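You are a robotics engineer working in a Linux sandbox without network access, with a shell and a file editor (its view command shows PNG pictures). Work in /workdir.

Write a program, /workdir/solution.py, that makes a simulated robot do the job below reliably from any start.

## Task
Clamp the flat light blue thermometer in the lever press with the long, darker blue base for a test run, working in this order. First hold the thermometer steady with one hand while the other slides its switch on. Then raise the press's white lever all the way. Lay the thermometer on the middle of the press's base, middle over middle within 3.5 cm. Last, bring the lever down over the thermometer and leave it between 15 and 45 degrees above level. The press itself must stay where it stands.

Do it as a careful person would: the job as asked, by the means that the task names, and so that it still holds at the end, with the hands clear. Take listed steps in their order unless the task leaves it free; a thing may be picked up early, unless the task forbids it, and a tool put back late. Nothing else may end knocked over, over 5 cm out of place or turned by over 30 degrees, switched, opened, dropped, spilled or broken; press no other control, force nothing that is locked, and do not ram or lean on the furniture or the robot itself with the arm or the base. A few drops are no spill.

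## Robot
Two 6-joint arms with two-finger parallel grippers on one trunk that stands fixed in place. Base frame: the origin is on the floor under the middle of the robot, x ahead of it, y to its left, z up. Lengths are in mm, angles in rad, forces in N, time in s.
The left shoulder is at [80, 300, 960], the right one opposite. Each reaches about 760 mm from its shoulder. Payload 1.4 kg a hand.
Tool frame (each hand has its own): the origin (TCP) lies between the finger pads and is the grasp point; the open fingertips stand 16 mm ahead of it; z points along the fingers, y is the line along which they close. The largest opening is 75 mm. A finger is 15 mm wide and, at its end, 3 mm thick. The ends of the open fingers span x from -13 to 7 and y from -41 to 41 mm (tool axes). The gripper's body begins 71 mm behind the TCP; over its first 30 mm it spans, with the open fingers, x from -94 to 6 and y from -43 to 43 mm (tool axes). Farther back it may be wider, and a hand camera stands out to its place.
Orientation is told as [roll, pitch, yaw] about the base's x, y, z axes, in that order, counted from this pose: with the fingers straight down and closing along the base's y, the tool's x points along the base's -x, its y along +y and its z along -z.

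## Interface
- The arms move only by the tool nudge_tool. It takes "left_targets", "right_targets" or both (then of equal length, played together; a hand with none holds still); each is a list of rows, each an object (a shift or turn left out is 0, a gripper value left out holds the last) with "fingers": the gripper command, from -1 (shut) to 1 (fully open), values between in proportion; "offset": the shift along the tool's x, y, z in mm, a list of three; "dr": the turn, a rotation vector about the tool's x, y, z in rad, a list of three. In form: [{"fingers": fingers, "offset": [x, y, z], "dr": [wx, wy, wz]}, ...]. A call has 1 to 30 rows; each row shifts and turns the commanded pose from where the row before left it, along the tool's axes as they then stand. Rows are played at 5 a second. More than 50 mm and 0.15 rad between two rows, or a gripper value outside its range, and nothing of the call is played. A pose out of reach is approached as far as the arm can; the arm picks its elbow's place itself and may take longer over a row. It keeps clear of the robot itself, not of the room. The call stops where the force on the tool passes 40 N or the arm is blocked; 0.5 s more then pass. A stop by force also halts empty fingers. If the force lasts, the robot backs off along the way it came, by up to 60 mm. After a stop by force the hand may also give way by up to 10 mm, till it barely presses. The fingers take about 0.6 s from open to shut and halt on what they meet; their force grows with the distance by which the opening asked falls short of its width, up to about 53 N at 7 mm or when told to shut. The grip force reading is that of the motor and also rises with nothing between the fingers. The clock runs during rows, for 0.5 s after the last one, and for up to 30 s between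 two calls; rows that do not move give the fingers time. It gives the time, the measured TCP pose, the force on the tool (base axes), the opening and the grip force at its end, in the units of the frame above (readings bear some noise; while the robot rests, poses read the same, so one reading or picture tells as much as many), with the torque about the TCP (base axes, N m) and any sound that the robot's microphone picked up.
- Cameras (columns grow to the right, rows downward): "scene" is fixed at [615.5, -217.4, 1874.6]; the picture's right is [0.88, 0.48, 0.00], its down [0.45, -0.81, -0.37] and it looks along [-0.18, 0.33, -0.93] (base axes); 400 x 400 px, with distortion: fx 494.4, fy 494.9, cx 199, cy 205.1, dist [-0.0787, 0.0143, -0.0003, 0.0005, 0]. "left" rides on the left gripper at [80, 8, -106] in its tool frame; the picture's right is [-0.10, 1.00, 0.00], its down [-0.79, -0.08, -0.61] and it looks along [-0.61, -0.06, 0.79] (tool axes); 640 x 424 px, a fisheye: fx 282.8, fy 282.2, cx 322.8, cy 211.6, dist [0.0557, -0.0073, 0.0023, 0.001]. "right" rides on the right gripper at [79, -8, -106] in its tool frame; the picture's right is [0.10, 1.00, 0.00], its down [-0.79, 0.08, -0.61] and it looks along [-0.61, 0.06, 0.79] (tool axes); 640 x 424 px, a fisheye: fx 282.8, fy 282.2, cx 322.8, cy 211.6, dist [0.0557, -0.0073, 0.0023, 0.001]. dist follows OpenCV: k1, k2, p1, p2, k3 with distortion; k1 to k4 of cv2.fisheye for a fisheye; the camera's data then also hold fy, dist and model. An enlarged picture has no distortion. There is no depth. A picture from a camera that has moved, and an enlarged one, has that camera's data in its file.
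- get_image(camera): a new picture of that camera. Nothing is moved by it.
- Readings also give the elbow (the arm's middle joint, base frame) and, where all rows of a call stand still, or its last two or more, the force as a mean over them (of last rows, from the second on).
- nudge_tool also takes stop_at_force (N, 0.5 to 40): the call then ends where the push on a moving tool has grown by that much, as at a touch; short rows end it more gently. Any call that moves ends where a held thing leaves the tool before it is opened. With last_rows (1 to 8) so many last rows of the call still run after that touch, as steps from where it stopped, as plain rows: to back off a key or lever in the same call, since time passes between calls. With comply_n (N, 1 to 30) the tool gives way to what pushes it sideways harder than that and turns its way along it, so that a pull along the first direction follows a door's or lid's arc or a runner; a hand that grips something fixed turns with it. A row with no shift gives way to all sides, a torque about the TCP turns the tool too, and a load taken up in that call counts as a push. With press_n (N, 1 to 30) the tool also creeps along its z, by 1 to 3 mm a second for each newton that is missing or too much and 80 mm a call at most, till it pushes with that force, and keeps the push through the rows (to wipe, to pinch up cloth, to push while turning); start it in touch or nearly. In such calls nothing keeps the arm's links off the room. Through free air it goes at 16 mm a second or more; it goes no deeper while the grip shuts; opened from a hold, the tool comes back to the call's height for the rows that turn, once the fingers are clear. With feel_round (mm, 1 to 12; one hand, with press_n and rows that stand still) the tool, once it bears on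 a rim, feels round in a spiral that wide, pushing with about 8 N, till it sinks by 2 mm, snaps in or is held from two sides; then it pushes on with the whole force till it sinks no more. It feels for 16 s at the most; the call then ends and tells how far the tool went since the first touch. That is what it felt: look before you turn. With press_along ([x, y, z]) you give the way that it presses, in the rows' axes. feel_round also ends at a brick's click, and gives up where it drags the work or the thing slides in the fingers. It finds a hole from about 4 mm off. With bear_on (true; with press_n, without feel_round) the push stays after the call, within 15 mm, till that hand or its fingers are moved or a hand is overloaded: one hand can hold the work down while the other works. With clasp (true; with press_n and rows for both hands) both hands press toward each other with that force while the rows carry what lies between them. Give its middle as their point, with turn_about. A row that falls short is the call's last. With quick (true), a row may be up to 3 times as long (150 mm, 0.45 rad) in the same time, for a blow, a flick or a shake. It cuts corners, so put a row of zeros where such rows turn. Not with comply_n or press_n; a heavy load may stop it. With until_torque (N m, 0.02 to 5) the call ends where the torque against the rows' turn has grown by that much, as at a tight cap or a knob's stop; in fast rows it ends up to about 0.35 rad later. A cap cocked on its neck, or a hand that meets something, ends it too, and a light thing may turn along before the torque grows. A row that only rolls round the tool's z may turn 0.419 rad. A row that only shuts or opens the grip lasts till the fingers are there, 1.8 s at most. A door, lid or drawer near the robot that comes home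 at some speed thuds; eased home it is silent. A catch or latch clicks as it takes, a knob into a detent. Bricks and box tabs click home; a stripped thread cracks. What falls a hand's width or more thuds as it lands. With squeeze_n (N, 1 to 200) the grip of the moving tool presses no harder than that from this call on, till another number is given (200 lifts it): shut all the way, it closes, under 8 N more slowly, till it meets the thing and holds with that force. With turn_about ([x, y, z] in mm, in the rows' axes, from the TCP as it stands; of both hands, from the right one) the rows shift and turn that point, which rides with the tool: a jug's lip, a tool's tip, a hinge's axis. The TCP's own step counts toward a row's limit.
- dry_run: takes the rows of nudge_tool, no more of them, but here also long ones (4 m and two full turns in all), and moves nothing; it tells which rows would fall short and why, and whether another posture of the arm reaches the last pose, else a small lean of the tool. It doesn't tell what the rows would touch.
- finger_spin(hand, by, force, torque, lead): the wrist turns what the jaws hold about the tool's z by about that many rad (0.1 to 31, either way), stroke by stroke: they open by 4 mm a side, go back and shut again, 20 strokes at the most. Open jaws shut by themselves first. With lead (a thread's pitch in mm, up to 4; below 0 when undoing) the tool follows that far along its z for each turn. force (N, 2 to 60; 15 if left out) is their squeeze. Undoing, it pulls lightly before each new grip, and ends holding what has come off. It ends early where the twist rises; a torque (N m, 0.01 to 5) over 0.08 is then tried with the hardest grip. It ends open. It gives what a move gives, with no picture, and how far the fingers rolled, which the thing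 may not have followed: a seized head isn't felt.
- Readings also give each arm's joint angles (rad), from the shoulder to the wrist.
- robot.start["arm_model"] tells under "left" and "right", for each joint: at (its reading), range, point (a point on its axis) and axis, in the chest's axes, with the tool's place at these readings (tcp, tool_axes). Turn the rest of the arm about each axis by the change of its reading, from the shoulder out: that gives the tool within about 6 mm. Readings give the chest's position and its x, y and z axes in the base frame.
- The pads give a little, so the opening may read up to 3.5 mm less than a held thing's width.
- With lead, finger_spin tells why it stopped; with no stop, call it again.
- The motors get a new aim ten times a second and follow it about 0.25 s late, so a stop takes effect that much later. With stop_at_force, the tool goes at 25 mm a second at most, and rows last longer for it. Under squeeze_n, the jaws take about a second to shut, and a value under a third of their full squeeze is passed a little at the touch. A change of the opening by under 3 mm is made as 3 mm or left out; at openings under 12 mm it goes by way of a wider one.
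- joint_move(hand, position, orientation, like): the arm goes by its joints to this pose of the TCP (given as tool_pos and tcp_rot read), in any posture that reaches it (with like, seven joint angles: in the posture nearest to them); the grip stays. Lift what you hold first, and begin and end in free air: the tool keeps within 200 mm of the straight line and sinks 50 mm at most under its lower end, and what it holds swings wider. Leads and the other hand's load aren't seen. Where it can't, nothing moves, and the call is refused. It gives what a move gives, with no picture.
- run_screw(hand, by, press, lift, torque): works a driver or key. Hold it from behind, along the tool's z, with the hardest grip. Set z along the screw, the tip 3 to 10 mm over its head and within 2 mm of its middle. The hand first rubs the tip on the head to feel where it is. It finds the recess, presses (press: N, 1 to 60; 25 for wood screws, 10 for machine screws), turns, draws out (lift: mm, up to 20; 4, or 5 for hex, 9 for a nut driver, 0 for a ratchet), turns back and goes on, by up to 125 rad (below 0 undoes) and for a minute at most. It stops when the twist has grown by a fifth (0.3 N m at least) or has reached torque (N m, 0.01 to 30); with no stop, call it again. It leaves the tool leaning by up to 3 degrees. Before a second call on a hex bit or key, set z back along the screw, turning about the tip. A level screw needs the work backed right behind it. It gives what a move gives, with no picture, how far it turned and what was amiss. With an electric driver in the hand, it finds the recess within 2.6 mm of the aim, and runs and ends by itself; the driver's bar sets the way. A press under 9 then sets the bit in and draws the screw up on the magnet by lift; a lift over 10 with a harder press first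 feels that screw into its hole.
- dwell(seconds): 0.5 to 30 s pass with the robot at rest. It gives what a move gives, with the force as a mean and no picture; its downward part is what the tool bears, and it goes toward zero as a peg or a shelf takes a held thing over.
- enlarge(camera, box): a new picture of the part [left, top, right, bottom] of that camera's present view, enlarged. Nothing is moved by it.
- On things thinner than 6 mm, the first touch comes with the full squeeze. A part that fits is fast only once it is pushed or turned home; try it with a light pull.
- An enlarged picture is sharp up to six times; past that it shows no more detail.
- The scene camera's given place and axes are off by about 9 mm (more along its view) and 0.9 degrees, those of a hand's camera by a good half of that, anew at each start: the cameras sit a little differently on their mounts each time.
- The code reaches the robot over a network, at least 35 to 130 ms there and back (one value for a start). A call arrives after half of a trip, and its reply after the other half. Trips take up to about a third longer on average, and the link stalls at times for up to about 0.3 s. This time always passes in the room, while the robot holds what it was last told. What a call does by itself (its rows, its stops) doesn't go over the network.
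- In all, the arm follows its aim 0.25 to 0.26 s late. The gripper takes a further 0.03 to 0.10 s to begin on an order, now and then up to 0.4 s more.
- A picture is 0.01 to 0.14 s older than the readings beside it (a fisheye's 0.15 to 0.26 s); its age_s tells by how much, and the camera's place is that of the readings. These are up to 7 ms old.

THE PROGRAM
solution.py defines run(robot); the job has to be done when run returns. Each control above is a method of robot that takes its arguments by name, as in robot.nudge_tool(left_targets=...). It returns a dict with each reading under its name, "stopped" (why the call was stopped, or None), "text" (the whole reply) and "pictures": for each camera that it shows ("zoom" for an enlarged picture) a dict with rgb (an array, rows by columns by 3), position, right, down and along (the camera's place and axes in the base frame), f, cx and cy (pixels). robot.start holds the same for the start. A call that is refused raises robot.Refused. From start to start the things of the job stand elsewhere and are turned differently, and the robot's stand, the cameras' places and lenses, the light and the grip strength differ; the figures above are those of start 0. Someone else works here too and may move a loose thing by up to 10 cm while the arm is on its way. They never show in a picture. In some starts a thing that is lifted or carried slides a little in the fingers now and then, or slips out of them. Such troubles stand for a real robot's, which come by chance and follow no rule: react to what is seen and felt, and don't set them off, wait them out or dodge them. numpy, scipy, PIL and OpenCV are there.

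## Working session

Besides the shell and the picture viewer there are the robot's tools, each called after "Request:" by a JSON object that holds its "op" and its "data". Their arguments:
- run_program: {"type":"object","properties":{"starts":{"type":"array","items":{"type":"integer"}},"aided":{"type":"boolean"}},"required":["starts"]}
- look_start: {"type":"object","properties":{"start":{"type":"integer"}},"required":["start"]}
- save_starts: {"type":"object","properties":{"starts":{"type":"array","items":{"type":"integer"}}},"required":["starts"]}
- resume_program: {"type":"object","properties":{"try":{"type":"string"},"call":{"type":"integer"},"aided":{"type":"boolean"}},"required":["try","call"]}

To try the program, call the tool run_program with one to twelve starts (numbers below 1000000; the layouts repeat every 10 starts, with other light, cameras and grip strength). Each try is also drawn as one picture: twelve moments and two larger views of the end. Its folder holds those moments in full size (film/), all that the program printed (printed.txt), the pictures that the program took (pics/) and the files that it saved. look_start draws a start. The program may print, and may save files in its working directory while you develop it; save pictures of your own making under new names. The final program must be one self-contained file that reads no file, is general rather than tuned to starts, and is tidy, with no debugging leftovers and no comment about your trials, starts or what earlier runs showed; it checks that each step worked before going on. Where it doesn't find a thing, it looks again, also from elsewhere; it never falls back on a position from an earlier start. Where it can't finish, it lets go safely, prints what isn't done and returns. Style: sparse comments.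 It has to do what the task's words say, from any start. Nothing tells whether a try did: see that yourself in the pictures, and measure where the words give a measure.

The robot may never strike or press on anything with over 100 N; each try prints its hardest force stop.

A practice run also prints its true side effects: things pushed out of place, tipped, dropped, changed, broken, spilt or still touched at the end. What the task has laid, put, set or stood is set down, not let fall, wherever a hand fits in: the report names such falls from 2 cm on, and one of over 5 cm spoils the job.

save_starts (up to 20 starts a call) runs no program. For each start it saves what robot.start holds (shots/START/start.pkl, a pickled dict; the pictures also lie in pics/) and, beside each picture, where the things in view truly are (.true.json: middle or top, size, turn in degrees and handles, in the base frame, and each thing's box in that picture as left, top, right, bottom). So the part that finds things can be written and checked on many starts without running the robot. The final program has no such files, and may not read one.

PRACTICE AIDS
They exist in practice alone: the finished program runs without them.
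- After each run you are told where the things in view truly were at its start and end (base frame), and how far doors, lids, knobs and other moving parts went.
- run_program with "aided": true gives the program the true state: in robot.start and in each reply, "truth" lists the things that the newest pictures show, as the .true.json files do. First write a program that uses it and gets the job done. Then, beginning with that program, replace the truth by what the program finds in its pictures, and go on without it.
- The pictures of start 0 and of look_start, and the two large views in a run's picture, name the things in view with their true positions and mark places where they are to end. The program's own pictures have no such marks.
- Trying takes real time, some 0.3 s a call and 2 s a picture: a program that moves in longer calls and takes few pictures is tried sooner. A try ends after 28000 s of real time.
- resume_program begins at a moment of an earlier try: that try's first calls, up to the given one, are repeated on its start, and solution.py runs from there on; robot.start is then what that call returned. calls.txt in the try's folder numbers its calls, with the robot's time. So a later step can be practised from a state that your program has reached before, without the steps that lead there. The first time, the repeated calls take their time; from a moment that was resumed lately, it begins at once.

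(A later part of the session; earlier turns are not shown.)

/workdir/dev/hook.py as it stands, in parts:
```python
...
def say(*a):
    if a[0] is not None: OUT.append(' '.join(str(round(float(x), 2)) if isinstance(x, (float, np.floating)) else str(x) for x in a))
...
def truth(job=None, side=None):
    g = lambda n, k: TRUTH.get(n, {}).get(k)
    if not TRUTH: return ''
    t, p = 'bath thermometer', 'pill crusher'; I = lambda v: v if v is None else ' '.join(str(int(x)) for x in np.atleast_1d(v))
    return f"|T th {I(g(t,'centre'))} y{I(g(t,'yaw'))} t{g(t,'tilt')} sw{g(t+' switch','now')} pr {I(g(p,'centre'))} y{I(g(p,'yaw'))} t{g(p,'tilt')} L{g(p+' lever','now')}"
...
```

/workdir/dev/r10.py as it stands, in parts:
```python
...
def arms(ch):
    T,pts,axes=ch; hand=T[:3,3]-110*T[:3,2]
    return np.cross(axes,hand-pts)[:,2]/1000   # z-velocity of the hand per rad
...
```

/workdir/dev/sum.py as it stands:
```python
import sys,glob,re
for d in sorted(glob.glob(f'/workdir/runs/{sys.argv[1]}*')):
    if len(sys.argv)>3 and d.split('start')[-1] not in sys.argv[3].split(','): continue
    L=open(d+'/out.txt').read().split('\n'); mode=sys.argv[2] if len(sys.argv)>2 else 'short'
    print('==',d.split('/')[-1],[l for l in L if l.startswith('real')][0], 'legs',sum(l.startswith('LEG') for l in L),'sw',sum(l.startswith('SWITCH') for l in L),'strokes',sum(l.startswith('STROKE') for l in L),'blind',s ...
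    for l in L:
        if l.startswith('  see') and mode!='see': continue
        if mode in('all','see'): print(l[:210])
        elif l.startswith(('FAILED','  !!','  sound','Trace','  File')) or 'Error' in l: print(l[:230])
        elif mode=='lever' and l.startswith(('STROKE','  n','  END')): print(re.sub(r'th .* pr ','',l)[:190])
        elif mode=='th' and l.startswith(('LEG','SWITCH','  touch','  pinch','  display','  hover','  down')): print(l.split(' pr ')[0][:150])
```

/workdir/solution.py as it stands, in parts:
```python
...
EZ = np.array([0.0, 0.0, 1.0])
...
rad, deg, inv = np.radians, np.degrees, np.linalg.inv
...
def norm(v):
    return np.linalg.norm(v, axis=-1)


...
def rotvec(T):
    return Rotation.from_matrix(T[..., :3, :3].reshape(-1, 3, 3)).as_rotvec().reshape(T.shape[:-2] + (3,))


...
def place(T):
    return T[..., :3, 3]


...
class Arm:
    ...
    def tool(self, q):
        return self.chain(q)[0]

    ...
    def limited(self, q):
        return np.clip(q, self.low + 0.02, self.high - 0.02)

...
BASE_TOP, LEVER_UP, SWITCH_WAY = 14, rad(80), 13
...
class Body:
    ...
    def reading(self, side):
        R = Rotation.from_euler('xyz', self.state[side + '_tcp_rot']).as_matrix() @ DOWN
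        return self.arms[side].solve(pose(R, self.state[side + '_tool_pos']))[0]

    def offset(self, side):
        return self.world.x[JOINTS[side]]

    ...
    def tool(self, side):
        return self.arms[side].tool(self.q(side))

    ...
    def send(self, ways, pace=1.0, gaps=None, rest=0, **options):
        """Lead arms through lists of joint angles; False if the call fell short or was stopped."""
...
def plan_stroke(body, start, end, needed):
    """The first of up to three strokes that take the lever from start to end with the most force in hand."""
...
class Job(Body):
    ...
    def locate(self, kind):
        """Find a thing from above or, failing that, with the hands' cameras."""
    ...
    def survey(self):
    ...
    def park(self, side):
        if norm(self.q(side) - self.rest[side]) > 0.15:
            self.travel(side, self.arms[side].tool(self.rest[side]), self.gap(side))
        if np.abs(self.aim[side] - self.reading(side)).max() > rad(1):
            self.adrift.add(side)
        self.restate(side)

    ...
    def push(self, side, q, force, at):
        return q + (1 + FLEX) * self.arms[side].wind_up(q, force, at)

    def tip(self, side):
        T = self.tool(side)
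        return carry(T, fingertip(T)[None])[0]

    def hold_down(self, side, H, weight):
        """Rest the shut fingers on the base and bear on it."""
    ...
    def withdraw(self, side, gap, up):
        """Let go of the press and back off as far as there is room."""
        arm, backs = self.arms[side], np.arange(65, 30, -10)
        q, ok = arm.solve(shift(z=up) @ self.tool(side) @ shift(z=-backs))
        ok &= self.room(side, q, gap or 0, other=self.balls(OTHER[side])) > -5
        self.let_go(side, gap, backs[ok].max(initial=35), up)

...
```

```bash
cd /workdir && python dev/st.py 040 320,327,330,332,333,334,335,336,337,338,339; python dev/sum.py 040 short | grep -v "^  sound" | cut -c1-150 | head -70
```

```text
040/320 0>20r l24 h20 a5.4 s6 W20- sl25 at -70,-8 eff 14/14/27 to 19 tilt 0 d 0,-1,0 [ .7 -.4 -.6]  
040/320 20>40r l24 h16 a4.6 s7 W17+ sl0 at -72,-12 eff 10/10/26 to 40 tilt 0 d 0,0,1 [ .9 -.5 -. ]  
040/320 40>80l l17 h20 a3.1 s13 W26+ sl0 at -69,2 eff 7/8/7 to 80 tilt 0 d 1,2,1 [-.3 1. -. ]  
040/320 80>32l l12 h16 a2.5 s32 W32- sl33 at -58,22 eff 9/10/12 to 33 tilt 0 d 0,-1,-1 [-.3 1. -. ]  
040/327 0>10r l24 h22 a2.0 s24 W29- sl25 at -25,-7 eff 21/21/26 to 9 tilt 0 d 0,0,0 [ .5 -.2 -.8]  
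040/327 10>40l l26 h22 a3.5 s16 W28+ sl0 at -51,14 eff 17/17/28 to 39 tilt 0 d 2,0,0 [ .5 .9 -. ]  
040/327 40>60r l25 h18 a2.9 s8 W24+ sl0 at -53,0 eff 17/19/29 to 61 tilt 0 d 1,-1,0 [ .7 -.2 .7]  
040/327 60>80r l27 h18 a2.2 s21 W24+ sl0 at -53,-8 eff 16/17/16 to 81 tilt 0 d 2,2,-1 [ .3 -.3 .9]  
040/327 80>51l l19 h24 a3.6 s16 W26+ sl10 at 39,7 eff 18/18/20 to 51 tilt 0 d 0,0,0 [ .5 -.  .9]  
040/327 52>32l l27 h28 a2.7 s40 W25- sl22 at -56,23 eff 16/17/25 to 32 tilt 0 d 0,0,0 [ .5 .9 -. ]  
040/330 0>20r l24 h20 a5.5 s6 W20- sl25 at -69,-7 eff 12/16/27 to 20 tilt 0 d 0,-1,-1 [ .7 -.4 -.6]  
040/330 20>40r l24 h16 a4.7 s13 W17+ sl0 at -64,-14 eff 12/13/26 to 39 tilt 0 d 0,0,0 [ .9 -.5 -. ]  
040/330 40>80l l17 h20 a3.0 s19 W26+ sl0 at -76,1 eff 9/9/8 to 81 tilt 0 d 2,2,2 [-.3 1. -. ]  
040/330 80>32l l14 h14 a2.6 s23 W31- sl22 at -51,22 eff 10/11/14 to 33 tilt 0 d -2,-2,-1 [-.3 1. -. ]  
040/332 0>30r l19 h16 a3.0 s10 W20- sl25 at -38,14 eff 15/16/20 to 30 tilt 0 d -1,-0,0 [-.5 .2 -.8]  
040/332 29>80r l27 h14 a2.4 s11 W17+ sl0 at -76,12 eff 13/17/29 to 61 tilt 0 d 11,1,1 [-.3 . -1. ]  e grip gave way 
040/332 56>80r l27 h14 a2.6 s43 W18+ sl0 at -76,7 eff 12/13/29 to 70 tilt 0 d 11,1,1 [ . . -1.]  e grip gave way 
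040/332 66>80r l28 h14 a1.7 s60 W18+ sl0 at -56,21 eff 13/13/29 to 73 tilt 0 d 11,-1,1 [-.3 . -1. ]  e grip gave way 
040/332 69>80r l28 h14 a1.9 s51 W18+ sl25 at -70,18 eff 12/14/15 to 77 tilt 0 d 11,0,1 [-.3 . -1. ]  e grip gave way 
040/332 73>80r l28 h16 a1.9 s30 W20+ sl25 at -69,16 eff 16/17/18 to 82 tilt 0 d 8,0,1 [-.3 . -1. ]  
040/332 80>32r l21 h18 a2.1 s5 W19+ sl33 at -61,22 eff 13/15/22 to 33 tilt 0 d -0,-1,-1 [-.3 .2 -.9]  
040/333 0>10r l22 h20 a3.0 s30 W26- sl25 at -24,-16 eff 19/20/24 to 14 tilt 0 d 0,0,0 [ .7 -.2 -.7]  
040/333 16>52l l22 h22 a6.0 s14 W28+ sl0 at -66,14 eff 13/14/24 to 52 tilt 0 d 0,0,0 [ .5 .9 -. ]  
040/333 53>62l l20 h22 a2.6 s22 W28+ sl0 at -67,21 eff 16/16/24 to 62 tilt 0 d 1,-0,0 [ .5 -.  .9]  
040/333 62>80l l28 h20 a4.1 s17 W28+ sl0 at -53,20 eff 11/12/12 to 81 tilt 0 d 4,1,1 [. .5 .9]  
040/333 80>61l l19 h22 a2.4 s20 W24+ sl10 at 32,-3 eff 14/14/21 to 61 tilt 0 d -3,-1,0 [.3 .3 .9]  
040/333 62>52l l19 h28 a1.3 s18 W23+ sl10 at 31,6 eff 12/12/20 to 53 tilt 0 d 0,0,0 [ .5 -.  .9]  
040/333 52>32l l25 h26 a3.5 s55 W25- sl22 at -57,20 eff 14/14/23 to 32 tilt 0 d 0,0,0 [ .5 .9 -. ]  
040/334 0>10r l27 h18 a2.5 s3 W18- sl25 at -57,-8 eff 14/16/29 to 12 tilt 0 d 0,0,0 [ .7 -.2 -.7]  
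040/334 13>32r l23 h18 a3.5 s2 W18- sl40 at -57,-1 eff 13/16/27 to 33 tilt 0 d -1,0,-1 [ 1. -.1 -.2]  
040/334 33>42l l16 h20 a2.2 s16 W32- sl25 at -70,-6 eff 14/15/17 to 43 tilt 0 d 0,0,0 [ . 1. -.]  
040/334 43>80l l22 h22 a2.6 s13 W28+ sl0 at -77,-13 eff 10/13/11 to 80 tilt 0 d 1,-0,0 [ .  .5 -.9]  
040/334 80>32l l17 h14 a1.8 s40 W32- sl22 at -50,17 eff 11/12/19 to 33 tilt 0 d 0,0,0 [ .  .5 -.9]  
040/335 0>20l l15 h14 a6.2 s3 W16- sl25 at -55,12 eff 0/16/16 to -1 tilt 0 d 0,-0,0 [ .5 -.6 -.6]  er did not give 
040/335 0>20r l15 h16 a3.1 s2 W21- sl25 at -20,13 eff 15/17/18 to 19 tilt 1 d -1,1,0 [-.5 -.2 -.8]  
040/335 22>32r l18 h20 a4.2 s11 W21- sl25 at -50,6 eff 16/16/21 to 31 tilt 0 d 1,-0,-1 [-.5 . -.9]  
040/335 32>80r l25 h14 a3.9 s1 W17+ sl0 at -66,12 eff 14/16/15 to 80 tilt 0 d 11,-1,3 [-.3 -.2 -.9]  e grip gave way 
040/335 77>80r l28 h16 a3.2 s13 W20+ sl0 at -74,19 eff 18/18/18 to 84 tilt 0 d 16,-5,2 [ .5 -.4 -.8]  e grip gave way 
040/335 80>51r l21 h18 a1.8 s12 W20+ sl33 at -58,22 eff 12/13/22 to 52 tilt 0 d 0,-0,0 [ . -.3 -1. ]  
040/335 52>32r l19 h30 a2.5 s25 W18- sl33 at -74,20 eff 13/14/20 to 33 tilt 0 d -0,-1,-1 [-.5 . -.9]  
040/336 0>40r l25 h20 a5.3 s0 W30- sl25 at -54,-7 eff 16/16/25 to 40 tilt 0 d 1,-0,-1 [-.3 -.8 -.5]  
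040/336 40>60r l22 h18 a3.7 s14 W24+ sl0 at -54,-16 eff 16/17/25 to 60 tilt 0 d 0,-1,0 [ .7 -.4 .6]  
040/336 59>80r l27 h18 a3.9 s17 W24+ sl0 at -66,-9 eff 16/16/16 to 82 tilt 0 d 2,-0,0 [ .3 -.3 .9] !! 
040/336 80>61l l21 h20 a2.1 s13 W21+ sl10 at 41,7 eff 12/13/23 to 61 tilt 0 d -1,-0,0 [.3 .3 .9]  
040/336 62>32r l21 h26 a5.1 s14 W24- sl33 at -73,18 eff 15/15/20 to 33 tilt 0 d 0,0,-1 [ . -.9 -.5]  
040/337 0>10r l24 h22 a1.9 s24 W29- sl25 at -22,-5 eff 20/21/26 to 11 tilt 0 d 0,1,0 [ .5 -.2 -.8]  
040/337 12>51l l26 h22 a4.8 s0 W26+ sl0 at -61,7 eff 14/15/28 to 51 tilt 0 d 0,0,0 [ .5 .9 -. ]  
040/337 53>80r l20 h18 a2.8 s22 W24+ sl0 at -76,7 eff 11/13/12 to 82 tilt 0 d 0,0,0 [ . -1. -.]  
040/337 80>61r l21 h20 a2.5 s34 W23+ sl10 at 33,0 eff 13/13/23 to 61 tilt 0 d 0,0,0 [ . -1. -.]  
040/337 55>32l l27 h24 a3.3 s35 W25- sl22 at -55,20 eff 11/12/26 to 32 tilt 0 d -1,-1,0 [ .5 .9 -. ]  
040/338 0>30r l21 h18 a5.1 s4 W22- sl25 at -38,-8 eff 15/15/22 to 29 tilt 0 d 0,0,-1 [-.3 -.8 -.5]  
040/338 29>39r l26 h18 a4.6 s4 W18+ sl0 at -72,-9 eff 15/15/28 to 39 tilt 1 d 2,-1,-1 [ . -.9 -.5]  
040/338 38>80r l17 h14 a2.2 s20 W19+ sl0 at -75,-0 eff 13/14/14 to 82 tilt 0 d 2,-1,0 [-.3 -1. -. ]  
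040/338 80>61l l25 h20 a2.8 s15 W22+ sl10 at 39,7 eff 16/17/27 to 62 tilt 0 d -4,-1,0 [. .3 1. ]  
040/338 64>56l l24 h26 a3.8 s36 W22+ sl10 at 35,6 eff 0/11/24 to 57 tilt 0 d -1,1,-1 [.3 .7 .7]  
040/338 56>32r l16 h22 a1.5 s27 W24- sl22 at -55,-14 eff 13/13/17 to 32 tilt 0 d -1,1,0 [-.3 -1. -. ]  
040/339 0>10l l25 h20 a3.7 s23 W28- sl0 at -41,14 eff 22/22/26 to 12 tilt 0 d 4,1,1 [ .7 .2 -.7]  
040/339 13>32r l27 h24 a3.6 s0 W24- sl25 at -68,2 eff 14/16/29 to 32 tilt 0 d -1,1,0 [ .3 -.2 -.9]  
040/339 32>80r l21 h20 a3.9 s22 W25+ sl0 at -66,-9 eff 12/14/12 to 82 tilt 0 d 2,0,-1 [ .3 -.7 -.7]  
040/339 80>32r l21 h16 a2.1 s10 W31- sl33 at -56,-0 eff 11/11/20 to 34 tilt 0 d 0,0,0 [ .7 -.7 -. ] !! ed at the lever 
== 040_start320 real 1460.47 cpu 148.8 legs 3 sw 1 strokes 4 blind 11 
== 040_start327 real 2049.06 cpu 291.48 legs 2 sw 1 strokes 6 blind 4 
== 040_start330 real 1428.68 cpu 148.92 legs 2 sw 1 strokes 4 blind 9 
== 040_start331 real 2361.85 cpu 277.75 legs 1 sw 1 strokes 12 blind 15 Not done: raising the lever, laying the thermometer on the base, lowering the 
FAILED the press or the grip gave way |T th 502 -153 891 y-171 t0 sw13.0 pr 570 196 910 y-65 t0 L1.7
FAILED the press or the grip gave way |T th 502 -153 891 y-171 t0 sw13.0 pr 570 196 910 y-65 t0 L27.6
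FAILED the press or the grip gave way |T th 502 -153 891 y-171 t0 sw13.0 pr 570 197 910 y-64 t0 L28.2
FAILED the lever did not give |T th 502 -153 891 y-171 t0 sw13.0 pr 571 195 910 y-65 t0 L27.7
FAILED the press or the grip gave way |T th 502 -153 891 y-171 t0 sw13.0 pr 572 196 910 y-64 t0 L27.8
FAILED the right hand did not get to the press |T th 502 -153 891 y-171 t0 sw13.0 pr 572 196 910 y-64 t0 L27.8
FAILED the press or the grip gave way |T th 502 -153 891 y-171 t0 sw13.0 pr 572 196 910 y-63 t0 L28.8
FAILED the press or the grip gave way |T th 502 -153 891 y-171 t0 sw13.0 pr 573 198 910 y-62 t0 L29.1
FAILED the press or the grip gave way |T th 502 -153 891 y-171 t0 sw13.0 pr 573 197 910 y-63 t0 L30.4
FAILED the press or the grip gave way |T th 502 -153 891 y-171 t0 sw13.0 pr 574 199 910 y-61 t0 L34.1
FAILED the press or the grip gave way |T th 502 -153 891 y-171 t0 sw13.0 pr 574 199 910 y-60 t0 L34.4
FAILED the press or the grip gave way |T th 502 -153 891 y-171 t0 sw13.0 pr 571 196 910 y-64 t0 L34.9
== 040_start332 real 2184.28 cpu 249.69 legs 3 sw 1 strokes 7 blind 3 
FAILED the press or the grip gave way |T th 428 -73 891 y-31 t0 sw13.0 pr 482 169 910 y135 t0 L56.0
FAILED the press or the grip gave way |T th 428 -73 891 y-31 t0 sw13.0 pr 474 176 910 y136 t0 L65.9
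FAILED the press or the grip gave way |T th 428 -73 891 y-31 t0 sw13.0 pr 486 169 910 y136 t0 L68.5
FAILED the press or the grip gave way |T th 428 -73 891 y-31 t0 sw13.0 pr 480 177 910 y138 t0 L73.1
== 040_start333 real 2042.63 cpu 245.18 legs 3 sw 1 strokes 7 blind 13 
== 040_start334 real 1613.7 cpu 217.54 legs 2 sw 1 strokes 5 blind 5 
== 040_start335 real 2090.21 cpu 216.53 legs 4 sw 1 strokes 7 blind 9 
FAILED the lever did not give |T th 500 -228 891 y-171 t0 sw13.0 pr 542 139 910 y104 t0 L0.4
FAILED the press or the grip gave way |T th 500 -228 891 y-171 t0 sw13.0 pr 540 150 910 y106 t0 L77.1
FAILED the press or the grip gave way |T th 500 -228 891 y-171 t0 sw13.0 pr 542 156 910 y107 t0 L80.0
FAILED the thermometer no longer lies as planned |T th 506 -167 891 y-170 t0 sw13.0 pr 542 156 910 y107 t0 L80.0
== 040_start336 real 1780.86 cpu 214.56 legs 3 sw 1 strokes 5 blind 5 
  !! 218 ['stopped in row 5 (right hand): the held thing left the tool; the commanded pose is now the measured one']
FAILED the thermometer slipped out of the fingers |T th 451 -197 891 y-170 t0 sw13.0 pr 545 3 910 y28 t0 L80.0
== 040_start337 real 1810.48 cpu 255.24 legs 2 sw 1 strokes 5 blind 8 
== 040_start338 real 1784.04 cpu 195.83 legs 3 sw 1 strokes 6 blind 7 
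== 040_start339 real 1752.95 cpu 248.13 legs 3 sw 1 strokes 4 blind 5 
  !! 287 ['left hand out of reach, approached as far as the arm can: row 1 (row 1: the arm would meet the other arm; short by 4.0 mm and 0.035 rad)']
FAILED the arms were stopped at the lever |T th 473 91 905 y-113 t0 sw13.0 pr 482 104 910 y57 t0 L33.9
```

```bash
cd /workdir && ls; ls dev; cat notes* NOTES* 2>/dev/null | head -50; grep -h "!!" runs/*/out.txt | sed -E 's/[0-9]+(\.[0-9]+)?/N/g' | sort | uniq -c | sort -rn | cut -c1-260 | head -20; grep -l "blocked" runs/*/out.txt runs/*/printed.txt | head -20
```

```text
__pycache__
dev
final.py
pics
runs
shots
solution.py
src
start0
an1.py
cal.py
e1.py
e2.py
e3.py
e4.py
e4b.py
e5.py
e6.py
fake.py
final.py
fitdims.py
flex.py
flex2.py
flex3.py
flip.py
ft.py
ft2.py
ft3.py
hook.py
lib0.py
mk.sh
mos.py
obs.pkl
off.py
off2.py
off3.py
off4.py
off5.py
ov.py
pl.py
plot.py
r1.py
r10.py
r11.py
r12.py
r13.py
r14.py
r15.py
r16.py
r17.py
r18.py
r2.py
r20.py
r21.py
r22.py
r23.py
r24.py
r25.py
r26.py
r27.py
r28.py
r29.py
r3.py
r30.py
r31.py
r32.py
r4.py
r5.py
r6.py
r7.py
r8.py
r9.py
ref.py
rep.py
ring.py
ring2.py
sag.py
sag2.py
sag3.py
st.py
sub.py
sum.py
surv.py
tb.py
tv.py
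vis.py
vo.py
vo2.py
vo3.py
x1.py
x2.py
x3.py
x4.py
x5.py
x6.py
x7.py
x8.py
     31   !! N ['right hand out of reach, approached as far as the arm can: row N (row N: the arm would meet the other arm; short by N mm and N rad)']
     17   !! N ['left hand out of reach, approached as far as the arm can: row N (row N: the arm would meet the other arm; short by N mm and N rad)']
     15   !! N ['left hand out of reach, approached as far as the arm can: row N (row N: joint N at its end (N is at the shoulder); short by N mm and N rad)']
     12   !! N ['stopped in row N (right hand): the held thing left the tool; the commanded pose is now the measured one']
     12   !! N ['right hand out of reach, approached as far as the arm can: row N (row N: joint N at its end (N is at the shoulder); short by N mm and N rad)']
      7   !! N ['stopped in row N (right hand): the arm was blocked (hand on something outside); the commanded pose is now the measured one']
      6   !! N ['stopped in row N (right hand): the force on the tool passed its limit at N N (the readings are from after the stop); the commanded pose is now the measured one']
      2   !! N ['stopped in row N (left hand): the arm was blocked (arm near the other arm); the commanded pose is now the measured one']
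      2   !! N ["left hand out of reach, approached as far as the arm can: row N (row N: the arm would meet the robot's body; short by N mm and N rad)"]
      1   !! N ['stopped in row N (right hand): the force on the tool passed its limit at N N (the readings are from after the stop) (forearm on the other arm); the commanded pose is now the measured one']
      1   !! N ['stopped in row N (left hand): the held thing left the tool; the commanded pose is now the measured one']
      1   !! N ['stopped in row N (left hand): the arm was blocked; the commanded pose is now the measured one']
      1   !! N ["right hand out of reach, approached as far as the arm can: row N (row N: the arm can't take that pose from this posture; short by N mm and N rad)"]
runs/007_start19/out.txt
runs/007_start29/out.txt
runs/007_start39/out.txt
runs/007_start49/out.txt
runs/007_start59/out.txt
runs/008_start9/out.txt
runs/015_start6/out.txt
runs/020_start208/out.txt
runs/024_start203/out.txt
runs/026_start200/out.txt
runs/026_start210/out.txt
runs/026_start221/out.txt
```

```bash
cd /workdir && python dev/st.py 02[5-9],03 201,211,221,231,241,251,261,271,281,291 2>/dev/null | cut -c1-150; grep -l "press_n\|bear_on" dev/* runs/*/solution.py | head
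```

```text
025/201 0>30r p14 a4.2 s3 W14- sl25 at -54,-6 eff 12/15/24 to 30 tilt 2 d 0,1,0 [ .7 .2 -.7]  
025/201 29>39r p14 a2.6 s31 W16- sl25 FAILED the grip missed the lever 
025/201 28>80l p12 a3.9 s14 W32- sl0 at -85,-13 eff 0/14/14 to 27 tilt 0 d 0,0,0 [ . 1. -.]  er did not give 
025/201 28>38r p12 a3.6 s26 W14- sl25 at -67,-5 eff 15/17/24 to 40 tilt 0 d -0,-2,-3 [1. .1 .2]  
025/201 41>80l p12 a3.7 s21 W32- sl0 at -71,-4 eff 0/14/14 to 40 tilt 0 d 0,0,0 [-.3 .9 .2]  er did not give 
025/201 41>80l p12 a4.0 s49 W32- sl0 at -83,3 eff 0/15/15 to 40 tilt 0 d -1,0,0 [ . 1. -.]  er did not give 
025/201 41>80l p12 a3.9 s25 W32- sl0 at -81,-18 eff 0/15/15 to 40 tilt 0 d 0,0,0 [ . 1. -.]  er did not give 
026/201 0>40r p15 a5.8 s0 W14- sl25 at -58,-12 eff 10/17/22 to 39 tilt 1 d 2,4,1 [ .7 .4 -.6]  
026/201 39>80l p9 a1.7 s26 W32- sl0 at -84,-12 eff 10/14/12 to 88 tilt 0 d 98,-12,6 [-.5 .9 -. ]  
026/201 80>70l p17 a1.6 s11 W20+ sl10 at 36,2 eff 0/11/18 to 79 tilt 0 d 8,-26,-7 [-.3 .8 -.5] !! ed at the lever 
026/201 74>57l p21 a1.4 s15 W28+ sl10 at 32,-7 eff 0/11/26 to 67 tilt 0 d -0,-19,-5 [-.5 .2 -.8] !! ed at the lever 
026/201 66>49r p20 a2.2 s22 W18- sl33 at -76,-16 eff 14/14/23 to 55 tilt 0 d -11,20,39 [ .5 .8 -.4] !! ed at the lever 
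026/201 57>32l p21 a2.8 s26 W32- sl33 at -57,14 eff 15/16/20 to 32 tilt 0 d 4,4,2 [ .3 .9 -.2]  
026/211 0>40r p15 a5.4 s13 W14- sl25 at -42,-14 eff 10/13/22 to 41 tilt 0 d -0,1,0 [ .7 .4 -.6]  
026/211 41>80l p9 a1.8 s24 W32- sl0 at -68,-4 eff 9/10/12 to 80 tilt 0 d 0,0,0 [-.5 .9 -. ]  
026/211 80>61l p13 a1.4 s45 W28- sl10 at 37,-5 eff 8/9/14 to 65 tilt 0 d -8,-6,1 [-.5 .8 -.4] !! ed at the lever 
026/221 0>40r p15 a5.6 s6 W14- sl25 at -41,-13 eff 13/17/22 to 40 tilt 1 d 2,2,0 [ .7 .4 -.6]  
026/221 39>80l p9 a1.8 s24 W32- sl0 at -57,-20 eff 0/12/12 to 40 tilt 0 d 0,0,0 [-.5 .9 -. ]  er did not give 
026/221 40>80l p9 a1.8 s48 W32- sl0 at -81,-6 eff 0/12/12 to 44 tilt 0 d 1,-0,0 [-.5 .9 -. ]  er did not give 
026/221 43>80l p11 a2.7 s46 W32- sl0 FAILED the arms were stopped at the lever 
026/221 43>80l p8 a2.9 s21 W28+ sl0 at -83,-13 eff 9/12/12 to 81 tilt 0 d 6,-8,8 [-.3 .9 -.2]  
026/221 80>61l p15 a1.6 s29 W28- sl10 at 39,-7 eff 10/10/16 to 70 tilt 0 d -4,0,-1 [. 1. .3] !! ed at the lever 
027/201 0>30r l22 h12 a4.0 s21 W12- sl25 FAILED the holding hand did not see the press 
027/201 0>40r l17 h12 a6.2 s5 W12- sl40 FAILED the holding hand did not see the press 
027/201 0>40r l17 h12 a7.1 s5 W12- sl40 FAILED the holding hand did not see the press 
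027/201 0>30r l22 h12 a5.2 s6 W12- sl40 FAILED the holding hand did not see the press 
027/201 0>40r l17 h12 a9.9 s5 W12- sl40 FAILED the holding hand did not see the press 
027/201 0>40r l17 h12 a8.6 s5 W12- sl40 FAILED the holding hand did not see the press 
027/201 0>30r l22 h12 a5.2 s6 W12- sl25 FAILED the holding hand did not see the press 
027/201 0>30r l22 h12 a4.9 s2 W12- sl40 FAILED the right hand did not get to the press 
027/201 0>30r l18 h12 a9.6 s1 W12- sl25 at -41,-9 eff 12/15/21 to 29 tilt 0 d -1,0,1 [ .5 .4 -.8]  
027/221 0>30r l22 h12 a3.9 s21 W12- sl25 FAILED the holding hand did not see the press 
027/221 0>30r l22 h12 a4.2 s2 W12- sl40 FAILED the right hand did not get to the press 
027/221 0>30r l20 h12 a5.5 s16 W12- sl25 FAILED the holding hand did not see the press 
027/221 0>30r l20 h12 a7.3 s19 W12- sl25 FAILED the holding hand did not see the press 
027/221 0>30r l18 h12 a4.7 s5 W12- sl25 FAILED the holding hand did not see the press 
027/221 0>40r l17 h12 a9.0 s0 W12- sl40 FAILED the right hand did not get to the press 
027/221 0>30r l18 h12 a4.9 s5 W12- sl25 FAILED the holding hand did not see the press 
027/221 0>30r l18 h12 a9.6 s5 W12- sl25 FAILED the holding hand did not see the press 
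027/221 0>30r l18 h12 a9.0 s5 W12- sl25 FAILED the holding hand did not see the press 
028/231 0>30r l24 h12 a4.0 s21 W12- sl25 at -42,-12 eff 11/13/25 to 29 tilt 1 d -1,0,0 [ .7 .2 -.7]  
028/231 29>49r l12 h10 a3.5 s31 W12- sl40 at -69,-5 eff 10/10/14 to 49 tilt 0 d 3,-1,-3 [ 1. -.1 .2]  
028/231 48>80l l10 h20 a3.1 s20 W26+ sl0 at -70,-5 eff 8/9/9 to 81 tilt 0 d 1,-0,0 [-.5 .8 -.4]  
028/231 80>61l l11 h12 a1.7 s35 W32- sl22 at -59,-19 eff 7/7/12 to 62 tilt 0 d -1,0,0 [-.3 1. -. ]  
028/231 63>32r l17 h14 a2.7 s29 W12- sl33 FAILED the right hand did not get to the press 
028/231 63>32r l17 h14 a3.9 s29 W12- sl33 FAILED the right hand did not get to the press 
028/231 63>42r l18 h14 a2.2 s7 W12- sl33 at -76,-20 eff 9/10/18 to 43 tilt 0 d -0,-1,-1 [.7 .4 .6]  
028/231 43>32r l23 h30 a1.5 s46 W12- sl33 at -75,-22 eff 12/13/23 to 31 tilt 0 d 1,-0,0 [ 1. -. .]  
029/231 0>30r l24 h12 a3.9 s21 W12- sl25 at -40,-14 eff 10/13/25 to 29 tilt 0 d 0,1,0 [ .7 .2 -.7]  
029/231 29>50r l14 h10 a3.5 s32 W12- sl40 at -70,-5 eff 11/12/15 to 50 tilt 0 d 0,-4,-2 [ 1. -.1 .2]  
029/231 49>80l l11 h20 a3.3 s21 W28+ sl0 at -70,-14 eff 8/9/9 to 81 tilt 0 d 1,-0,0 [-.5 .6 -.6] !! 
029/231 80>51l l11 h12 a2.2 s27 W32- sl22 at -57,0 eff 9/9/12 to 53 tilt 0 d -0,2,2 [-.5 .6 -.6]  
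029/231 52>32r l22 h30 a2.6 s36 W12- sl33 at -75,-21 eff 10/10/23 to 33 tilt 0 d 0,0,-1 [1. .1 .2]  
030/251 0>30r l24 h12 a3.8 s21 W12- sl25 FAILED the holding hand did not see the press 
030/251 0>30r l20 h12 a4.1 s19 W12- sl25 at -38,-14 eff 10/12/22 to 30 tilt 0 d -0,1,0 [ .7 .4 -.6]  
030/251 28>49r l16 h12 a6.0 s27 W12- sl40 at -70,-7 eff 11/11/20 to 50 tilt 0 d 1,2,0 [.9 .1 .5]  
030/251 49>80l l12 h20 a3.8 s14 W26+ sl0 at -71,-7 eff 11/12/12 to 80 tilt 0 d 0,0,0 [-.3 .9 .2]  
030/251 80>61l l11 h14 a2.4 s20 W32- sl22 at -58,-19 eff 10/11/12 to 61 tilt 0 d -1,3,2 [-.5 .8 -.4]  
030/251 59>32r l18 h18 a2.4 s31 W12- sl33 at -78,-22 eff 12/13/20 to 32 tilt 0 d 0,0,0 [.9 .1 .5]  
dev/e3.py
runs/005_start9/solution.py
```

```bash
cd /workdir && cat dev/e3.py | tail -60; cat runs/005_start9/printed.txt | cut -c1-250 | head -70; grep -h -B1 "blocked" runs/007_start{19,29}/out.txt runs/008_start9/out.txt runs/026_start{200,210,221}/out.txt | cut -c1-220 | head -30
```

```text
def run(robot):
    b = Bot(robot)
    try:
        def jq(h):
            q = np.array(b.last[h + '_joint angles'])[J]; qc = b.kin[h].ik(*b.cmd[h], q)
            p, R, P, A = b.kin[h].fk(q)
            F = np.array(b.last[h + '_ft_force']); T = np.array(b.last[h + '_ft_torque'])
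            tau = np.cross(A, (p - P) / 1000) @ F + A @ T
            print('      dq', None if qc is None else np.round((q - qc) * 1000), 'tau', np.round(tau * 100), 'T', np.round(T * 100), 'fk', p - b.pose(h)[0])
        h = 'right'
        b.go(h, b.cmd[h][0] + [0, 0, 70], fingers=-1); jq(h)
        b.go(h, [470, -280, 940], ori(0, 15)); jq(h)
        for z in (910, 900, 895, 890, 880, 870, 850, 830, 810, 830, 850, 870, 890, 910):
            b.go(h, [470, -280, z], step=10, tag=f'z{z}'); jq(h)
        b.go(h, [470, -280, 895], step=10)
        for n in (10, 20):
            r = b.took(robot.nudge_tool(right_targets=[{'offset': [0, 0, 0]}] * 15, press_n=n, bear_on=True)); b.show(h, f'press{n}'); jq(h); print(r['text'][:0] + '|'.join(l for l in r['text'].split('\n') if not l.startswith(('left_', 'right_', 'chest'))))
            b.took(robot.dwell(seconds=2)); b.show(h, 'dwell')
        b.go('left', b.cmd['left'][0] + [0, 0, 70]); b.show(h, 'other')
        for i in range(4):
            b.go(h, b.cmd[h][0] + [0, 0, 10], step=10, tag='up'); jq(h)
        b.go(h, b.cmd[h][0] + [0, 0, 60], step=10, tag='up'); jq(h)
        r = b.took(robot.joint_move(hand=h, position=[470, -280, 940], orientation=to_rpy(ori(0, 15)).tolist())); b.cmd[h] = (np.array([470, -280, 940.]), ori(0, 15)); b.show(h, 'jm'); jq(h)
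        r = b.go(h, [470, -280, 850], step=5, stop_at_force=4, tag='touch'); jq(h); print('|'.join(l for l in r['text'].split('\n') if not l.startswith(('left_', 'right_', 'chest'))))
        b.cmd[h] = b.pose(h)
        b.go(h, b.cmd[h][0] + [0, 0, 40], step=10, tag='up'); jq(h)
    finally:
        b.save()
   lever -0.0 [484.0, 96.0, 910.0] 58.0 0 R [0.4 0.1 2.6] L [-0.  -0.1 -9.6]
  14.4 l N30        p[444.9  79.4 915.1] e[161.  -90.  136.3] a[-26.3 -39.    1.3] F[-2.3  1.8  4.6] g0.0 42.3 stopped in row 16 (left hand): the arm was blocked (hand on something outside); the commanded pose is now the
--
   lever -0.0 [485.0, 95.0, 910.0] 58.0 0 R [ 0.3 -0.   3. ] L [-0.  -0.1 -9.6]
  14.8 l N30        p[444.8  77.  915.1] e[161.2 -91.3 137.3] a[-26.5 -39.3   1.3] F[-2.3  2.6  2.6] g0.0 39.4 stopped in row 16 (left hand): the arm was blocked (hand on something outside); the commanded pose is now the
--
       [ -3.3  -0.1 -22.3] [ -6. 113. 121. 431. -95.  71.]
  16.6 r N28        p[ 503.4 -297.1  914.5] e[185.5   5.9 134.3] a[ -2.4 -47.2   2.2] F[-1.1 -1.4  0.3] g0.0 42.2 stopped in row 2 (right hand): the arm was blocked (hand on something outside); the commanded pose is now 
--
       [ -4.5  -0.3 -19.4] [ -3. 103. 107. 481. -41.  75.]
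  31.8 r N25        p[ 499.2 -296.6  915.6] e[165.2  15.9 166.1] a[  0.7 -47.8   2.1] F[-2.5 -2.6  3.4] g0.0 42.3 stopped in row 2 (right hand): the arm was blocked (hand on something outside); the commanded pose is now 
--
  grip 20.3 |T th 591 -47 891 y-90 t0 sw0.0 pr 508 224 910 y-48 t0 L75.9
  !! 306 ['stopped in row 3 (left hand): the arm was blocked (arm near the other arm); the commanded pose is now the measured one']
--
  grip 15.0 |T th 591 -47 891 y-90 t0 sw0.0 pr 599 145 910 y-28 t0 L80.0
  !! 200 ['stopped in row 1 (left hand): the arm was blocked (arm near the other arm); the commanded pose is now the measured one']
--
  grip 11.6 |T th 540 -86 891 y-90 t0 sw0.0 pr 576 189 910 y-64 t0 L42.5
  !! 160 ['stopped in row 16 (left hand): the arm was blocked; the commanded pose is now the measured one']
```

```bash
cd /workdir && ls runs/005_start9; grep -A3 "press10\|press20" runs/005_start9/out.txt | cut -c1-420; echo; grep -h " N[0-9]" runs/007_start{19,39}/out.txt runs/008_start9/out.txt | cut -c1-150 | head -50
```

```text
calls.txt
film
film.png
log.pkl
out.txt
pics
printed.txt
solution.py
  20.4 r press10    p[ 472.7 -280.4  900.1] e[ 2.7 -0.4  5.1] a[-0.1 -0.7 -0. ] F[-2.6 -1.  12.4] g0.0 42.4 
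      dq [  1.  -6. -10.   2.   2.  -2.] tau [ -33. -440. -225.   68.   12.   -7.] T [ 1. 32.  3.] fk [-0.1  0.4 -0.3]
t: 20.4|right joints allow a turn about the tool's z of: [2.094, -2.094]
  22.9 r dwell      p[ 472.7 -280.5  900. ] e[ 2.7 -0.5  5. ] a[-0.1 -0.7 -0. ] F[-0.9  0.5 12. ] g0.0 42.4 
  26.7 r press20    p[ 473.2 -280.8  897.1] e[ 3.2 -0.8  2.1] a[-0.1 -0.7 -0. ] F[-7.3  0.  21.8] g0.0 41.8 
      dq [-1. -1. -6. -7.  4. -2.] tau [  13. -766. -325.  174.   -6.    0.] T [ 0. 47. -1.] fk [ 0.2 -0.3 -0.2]
t: 26.7|right joints allow a turn about the tool's z of: [2.094, -2.094]
  29.3 r dwell      p[ 473.2 -280.8  897.1] e[ 3.2 -0.8  2.1] a[-0.1 -0.7 -0. ] F[-6.4 -0.9 20.7] g0.0 42.0 

  10.0 l N10        p[444.3  82.1 911.8] e[ 43.2 -24.2  58.6] a[ -8.  -12.4  -0.4] F[-0.7 -0.1  8.7] g0.0 42.1 
  14.4 l N30        p[444.9  79.4 915.1] e[161.  -90.  136.3] a[-26.3 -39.    1.3] F[-2.3  1.8  4.6] g0.0 42.3 stopped in row 16 (left hand): the arm 
  10.0 l N10        p[443.8  80.1 911.9] e[ 43.3 -24.9  59.5] a[ -8.2 -12.5  -0.2] F[-1.3  0.2  9.9] g0.0 42.6 
  14.4 l N30        p[446.1  76.3 918.2] e[163.7 -92.6 140.5] a[-27.  -40.2   1.2] F[-2.3  1.1  1.4] g0.0 42.0 stopped in row 16 (left hand): the arm 
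   8.0 r N5         p[ 494.7 -297.2  913.7] e[24.4  1.4 34.1] a[-0.4 -7.7 -0.1] F[0.  0.6 4.9] g0.0 42.3 
   9.6 r N10        p[ 493.3 -297.   910.5] e[51.8  2.  60.6] a[ -0.5 -15.1   0.1] F[ 1.8  0.7 10.6] g0.0 41.8 
  11.2 r N15        p[ 492.5 -295.   908.3] e[82.7  4.8 83.9] a[ -0.7 -22.7   0.4] F[ 1.5  0.  12.8] g0.0 42.5 
  12.8 r N20        p[ 490.2 -295.1  904.1] e[114.5   5.8 100.6] a[ -1.1 -29.8   0.9] F[ 3.9  1.2 17.9] g0.0 42.4 
  13.9 r N23        p[ 489.7 -294.4  901.1] e[135.4   7.3 107.7] a[ -1.  -34.2   1.5] F[ 6.4  1.5 20.3] g0.0 42.2 
  15.1 r N26        p[ 489.1 -294.1  897.4] e[156.7   8.4 112.4] a[ -1.2 -38.4   2. ] F[ 4.8  0.6 20.8] g0.0 42.3 
  16.6 r N28        p[ 503.4 -297.1  914.5] e[185.5   5.9 134.3] a[ -2.4 -47.2   2.2] F[-1.1 -1.4  0.3] g0.0 42.2 stopped in row 2 (right hand): the a
  22.8 r N5         p[ 495.1 -298.4  914.2] e[22.5  2.3 42. ] a[ 0.3 -9.5 -0.2] F[ 0.4 -0.1  3.5] g0.0 41.7 
  24.6 r N10        p[ 494.4 -298.1  910.6] e[49.7  4.5 76.7] a[  0.4 -17.8  -0.1] F[2.7 0.8 8.7] g0.0 42.2 
  26.2 r N15        p[ 492.8 -297.1  906.3] e[ 81.    8.2 106.2] a[  0.7 -26.1   0.4] F[ 3.1  0.4 11.7] g0.0 42.5 
  27.2 r N17        p[ 492.2 -297.   904.5] e[ 94.9   9.6 116.3] a[  1.  -29.5   0.6] F[ 1.4  1.3 12.8] g0.0 42.2 
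  28.2 r N19        p[ 491.8 -295.9  903.3] e[109.6  12.1 126.2] a[  1.1 -32.9   0.9] F[ 4.5  1.7 15.9] g0.0 42.1 
  29.3 r N21        p[ 491.6 -294.2  902.2] e[125.1  15.2 135.2] a[  1.2 -36.3   1.4] F[ 4.6  0.2 16. ] g0.0 41.9 
  30.3 r N23        p[ 491.1 -295.   899.1] e[140.5  15.9 141.4] a[  1.5 -39.4   1.7] F[ 8.2  2.5 15.2] g0.0 41.6 
  31.8 r N25        p[ 499.2 -296.6  915.6] e[165.2  15.9 166.1] a[  0.7 -47.8   2.1] F[-2.5 -2.6  3.4] g0.0 42.3 stopped in row 2 (right hand): the a
```

```bash
cd /workdir && cat > dev/x9.py <<'E'


def run(robot):
    job = Job(robot); job.survey(); w = job.world
    plan = plan_stroke(job, 0, LEVER_UP, 20); side = plan.holder; arm = job.arms[side]
    say(plan_stroke.info)
    for trial in range(2):
        job.hold_down(side, plan.hold, plan.weight)
        q, spot = job.q(side), job.tip(side)
        for W in np.arange(plan.weight, 26, 0.7 if trial else 1.5):
            ok = job.send({side: [job.push(side, q, -W * EZ, spot)]}, 0.2, rest=2)
            A, B = arm.tool(job.aim[side]), arm.tool(job.reading(side))
            want = job.push(side, q, -W * EZ, spot) - job.offset(side)
            say('W', W, ok, 'lag', norm(place(A - B)), deg(norm(rotvec(inv(A) @ B))), 'dq', deg(job.aim[side] - job.reading(side)),
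                'clip', deg(np.abs(arm.limited(want) - want).max()), 'F', np.array(job.state[side + '_ft_force']), 'tip', job.tip(side) - spot, truth()[-30:])
            if not ok: break
        job.withdraw(side, None, 8); job.park(side); job.locate('press')
E
cat src/[a-g]_*.py dev/x9.py dev/hook.py > solution.py; python -m py_compile solution.py
```

```text
(no output)
```

Request:
{"op": "run_program", "data": {"starts": [331], "aided": true}}

```text
start 331: the program ran to its end; ended at 124 s after 58 calls; force stops 0; side effects: none; picture: runs/041_start331/film.png
truly, at the start (base frame, mm): bath thermometer middle [540.0, -86.0, 891.0], turned -90.0 degrees; bath thermometer switch middle [505.0, -80.0, 907.0], slid to 0.0 (shut 0.0, open 13.0); pill crusher lever middle [574.0, 188.0, 926.0], turned to -0.0 degrees (shut 0.0, open 80.0); pill crusher middle [572.0, 193.0, 910.0], turned -64.0 degrees; brush cup middle [548.0, -480.0, 928.0], turned 0.0 degrees; powder brush middle [520.0, -600.0, 888.0], turned 0.0 degrees; press-on nail holder middle [678.0, 330.0, 894.0], turned -90.0 degrees; powder brush middle [520.0, -635.0, 888.0], turned 0.0 degrees; comb middle [683.0, -400.0, 883.0], turned -90.0 degrees; heated hair brush switch middle [698.0, -221.0, 916.0], slid to -0.0 (shut 0.0, open 13.0); heat mat middle [698.0, -130.0, 881.0], turned -90.0 degrees; press-on nail holder middle [733.0, 330.0, 894.0], turned -90.0 degrees; nail lamp start button middle [693.0, 465.0, 968.0], slid to -0.0 (shut 0.0, open 3.0); left vanity bench cupboard door middle [437.0, 430.0, 495.0], turned to 0.0 degrees (shut 0.0, open 94.0); heated hair brush middle [698.0, -130.0, 901.0], turned -90.0 degrees
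truly, at the end (base frame, mm): bath thermometer middle [540.0, -86.0, 891.0], turned -90.0 degrees; bath thermometer switch middle [505.0, -80.0, 907.0], slid to 0.0 (shut 0.0, open 13.0); pill crusher lever middle [577.0, 190.0, 926.0], turned to 0.0 degrees (shut 0.0, open 80.0); pill crusher middle [575.0, 195.0, 910.0], turned -65.0 degrees; brush cup middle [548.0, -480.0, 928.0], turned 0.0 degrees; powder brush middle [520.0, -600.0, 888.0], turned 0.0 degrees; powder brush middle [520.0, -635.0, 888.0], turned 0.0 degrees; nail lamp start button middle [693.0, 465.0, 968.0], slid to -0.0 (shut 0.0, open 3.0); press-on nail holder middle [678.0, 330.0, 894.0], turned -90.0 degrees; comb middle [683.0, -400.0, 883.0], turned -90.0 degrees; press-on nail holder middle [733.0, 330.0, 894.0], turned -90.0 degrees
truly, parts that move: bath thermometer switch slides from 0 (shut) to 13 (open) mm: 0 at the start, 0 to 0 on the way, 0 at the end; pill crusher lever turns from 0 (shut) to 80 (open) degrees: -0 at the start, -0 to 0.1 on the way, 0 at the end; heated hair brush switch slides from 0 (shut) to 13 (open) mm: -0 at the start, -0 to -0 on the way, -0 at the end; nail lamp start button slides from 0 (shut) to 3 (open) mm: -0 at the start, -0 to -0 on the way, -0 at the end; left vanity bench cupboard door turns from 0 (shut) to 94 (open) degrees: 0 at the start, 0 to 0 on the way, 0 at the end; powder compact lid turns from 0 (shut) to 125 (open) degrees: -0 at the start, -0 to -0 on the way, -0 at the end; make-up mirror switch slides from 0 (shut) to 13 (open) mm: 0 at the start, 0 to 0 on the way, 0 at the end; brush washer start button slides from 0 (shut) to 3 (open) mm: -0 at the start, -0 to -0 on the way, -0 at the end
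```

```bash
cd /workdir && grep -v "^  see" runs/041_start331/out.txt | cut -c1-230
```

```text
SURVEY |T th 540 -86 891 y-90 t0 sw0.0 pr 572 193 910 y-64 t0 L-0.0
[30r l20 h12 a3.6 s14 W13- sl25] [50r l15 h10 a4.6 s32 W12- sl40] [80l l12 h22 a3.8 s48 W28+ sl0]
  approach right True
  hold [-42.   -6.3  14.7 -41.3  -5.9  19.3] [2.2, 2.1, 13.9] |T th 540 -86 891 y-90 t0 sw0.0 pr 572 193 910 y-64 t0 L-0.0
W 13.0 True lag 170.78 26.66 dq [-0.   6.3  5.  15.   1.5 -2.5] clip 0.0 F [-1.5 -1.7 13.4] tip [-0.4  0.4 -0.6] 0 pr 572 193 910 y-64 t0 L-0.0
W 14.5 True lag 189.5 29.9 dq [-0.1  7.3  5.  17.2  1.5 -2.8] clip 0.0 F [ 1.1  0.3 15.1] tip [-0.9  0.7 -0.2] 0 pr 572 193 910 y-64 t0 L-0.0
W 16.0 True lag 206.2 32.98 dq [-0.   8.4  4.6 19.6  1.7 -3.2] clip 0.0 F [-0.2 -0.9 14.8] tip [-1.1 -0.5 -1.6] 0 pr 572 193 910 y-64 t0 L-0.0
W 17.5 True lag 224.28 35.86 dq [-0.1  8.9  5.8 20.7  1.8 -3.4] clip 0.0 F [ 1.1  0.1 17.7] tip [-1.1 -0.2 -1.1] 0 pr 572 193 910 y-64 t0 L-0.0
  !! 30 ['stopped in row 5 (right hand): the arm was blocked (hand on something outside); the commanded pose is now the measured one']
W 19.0 False lag 0.0 0.0 dq [0. 0. 0. 0. 0. 0.] clip 0.0 F [-9.4 -7.9  1.1] tip [ 1.5  2.8 -3.7] .0 pr 573 194 910 y-65 t0 L0.0
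  approach right True
  hold [-40.1  -4.7  15.  -40.   -3.9  19.6] [2.0, 1.6, 15.3] |T th 540 -86 891 y-90 t0 sw0.0 pr 573 194 910 y-65 t0 L-0.0
W 13.0 True lag 172.93 27.11 dq [ 0.   6.7  4.2 15.9  1.3 -2.5] clip 0.0 F [-1.7 -1.4 12.7] tip [-0.1 -0.3 -0.6] 0 pr 573 194 910 y-65 t0 L-0.0
W 13.7 True lag 182.03 28.66 dq [-0.   7.1  4.3 16.9  1.5 -2.6] clip 0.0 F [-1.7 -1.4 13.8] tip [-0.6  0.2 -0.1] 0 pr 573 194 910 y-65 t0 L-0.0
W 14.4 True lag 190.93 30.49 dq [-0.   7.9  3.5 18.8  1.5 -2.8] clip 0.0 F [-0.8 -0.6 14.7] tip [-0.7  0.2  0.1] 0 pr 573 194 910 y-65 t0 L-0.0
W 15.1 True lag 199.73 31.7 dq [-0.   8.1  4.4 18.9  1.6 -2.9] clip 0.0 F [-1.  -0.9 14.7] tip [-0.5 -0.   0.5] 0 pr 573 194 910 y-65 t0 L-0.0
W 15.8 True lag 207.71 33.19 dq [ 0.   8.6  4.2 20.1  1.7 -3. ] clip 0.0 F [-1.8  0.2 15.7] tip [-0.7 -0.3 -0.1] 0 pr 573 194 910 y-65 t0 L-0.0
W 16.5 True lag 214.66 34.44 dq [-0.   8.9  4.3 20.9  1.7 -3.1] clip 0.0 F [ 0.7  0.9 17.4] tip [-1.3 -0.5 -1.7] 0 pr 573 194 910 y-65 t0 L-0.0
W 17.2 True lag 223.45 35.58 dq [-0.   8.9  5.6 20.8  1.7 -3.2] clip 0.0 F [-0.9 -0.4 16.8] tip [-1.2 -0.2 -1.1] 0 pr 573 194 910 y-65 t0 L-0.0
W 17.9 True lag 232.22 37.32 dq [-0.1  9.5  5.1 22.3  1.9 -3.3] clip 0.0 F [ 0.5  0.8 18.4] tip [-1.6  0.  -0.6] 0 pr 573 194 910 y-65 t0 L-0.0
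  !! 53 ['stopped in row 4 (right hand): the arm was blocked (hand on something outside); the commanded pose is now the measured one']
W 18.6 False lag 0.0 0.0 dq [0. 0. 0. 0. 0. 0.] clip 0.0 F [-9.8 -9.   2.2] tip [1.2 3.9 0.1] .0 pr 575 195 910 y-65 t0 L0.1
real 229.23 cpu 38.13
```

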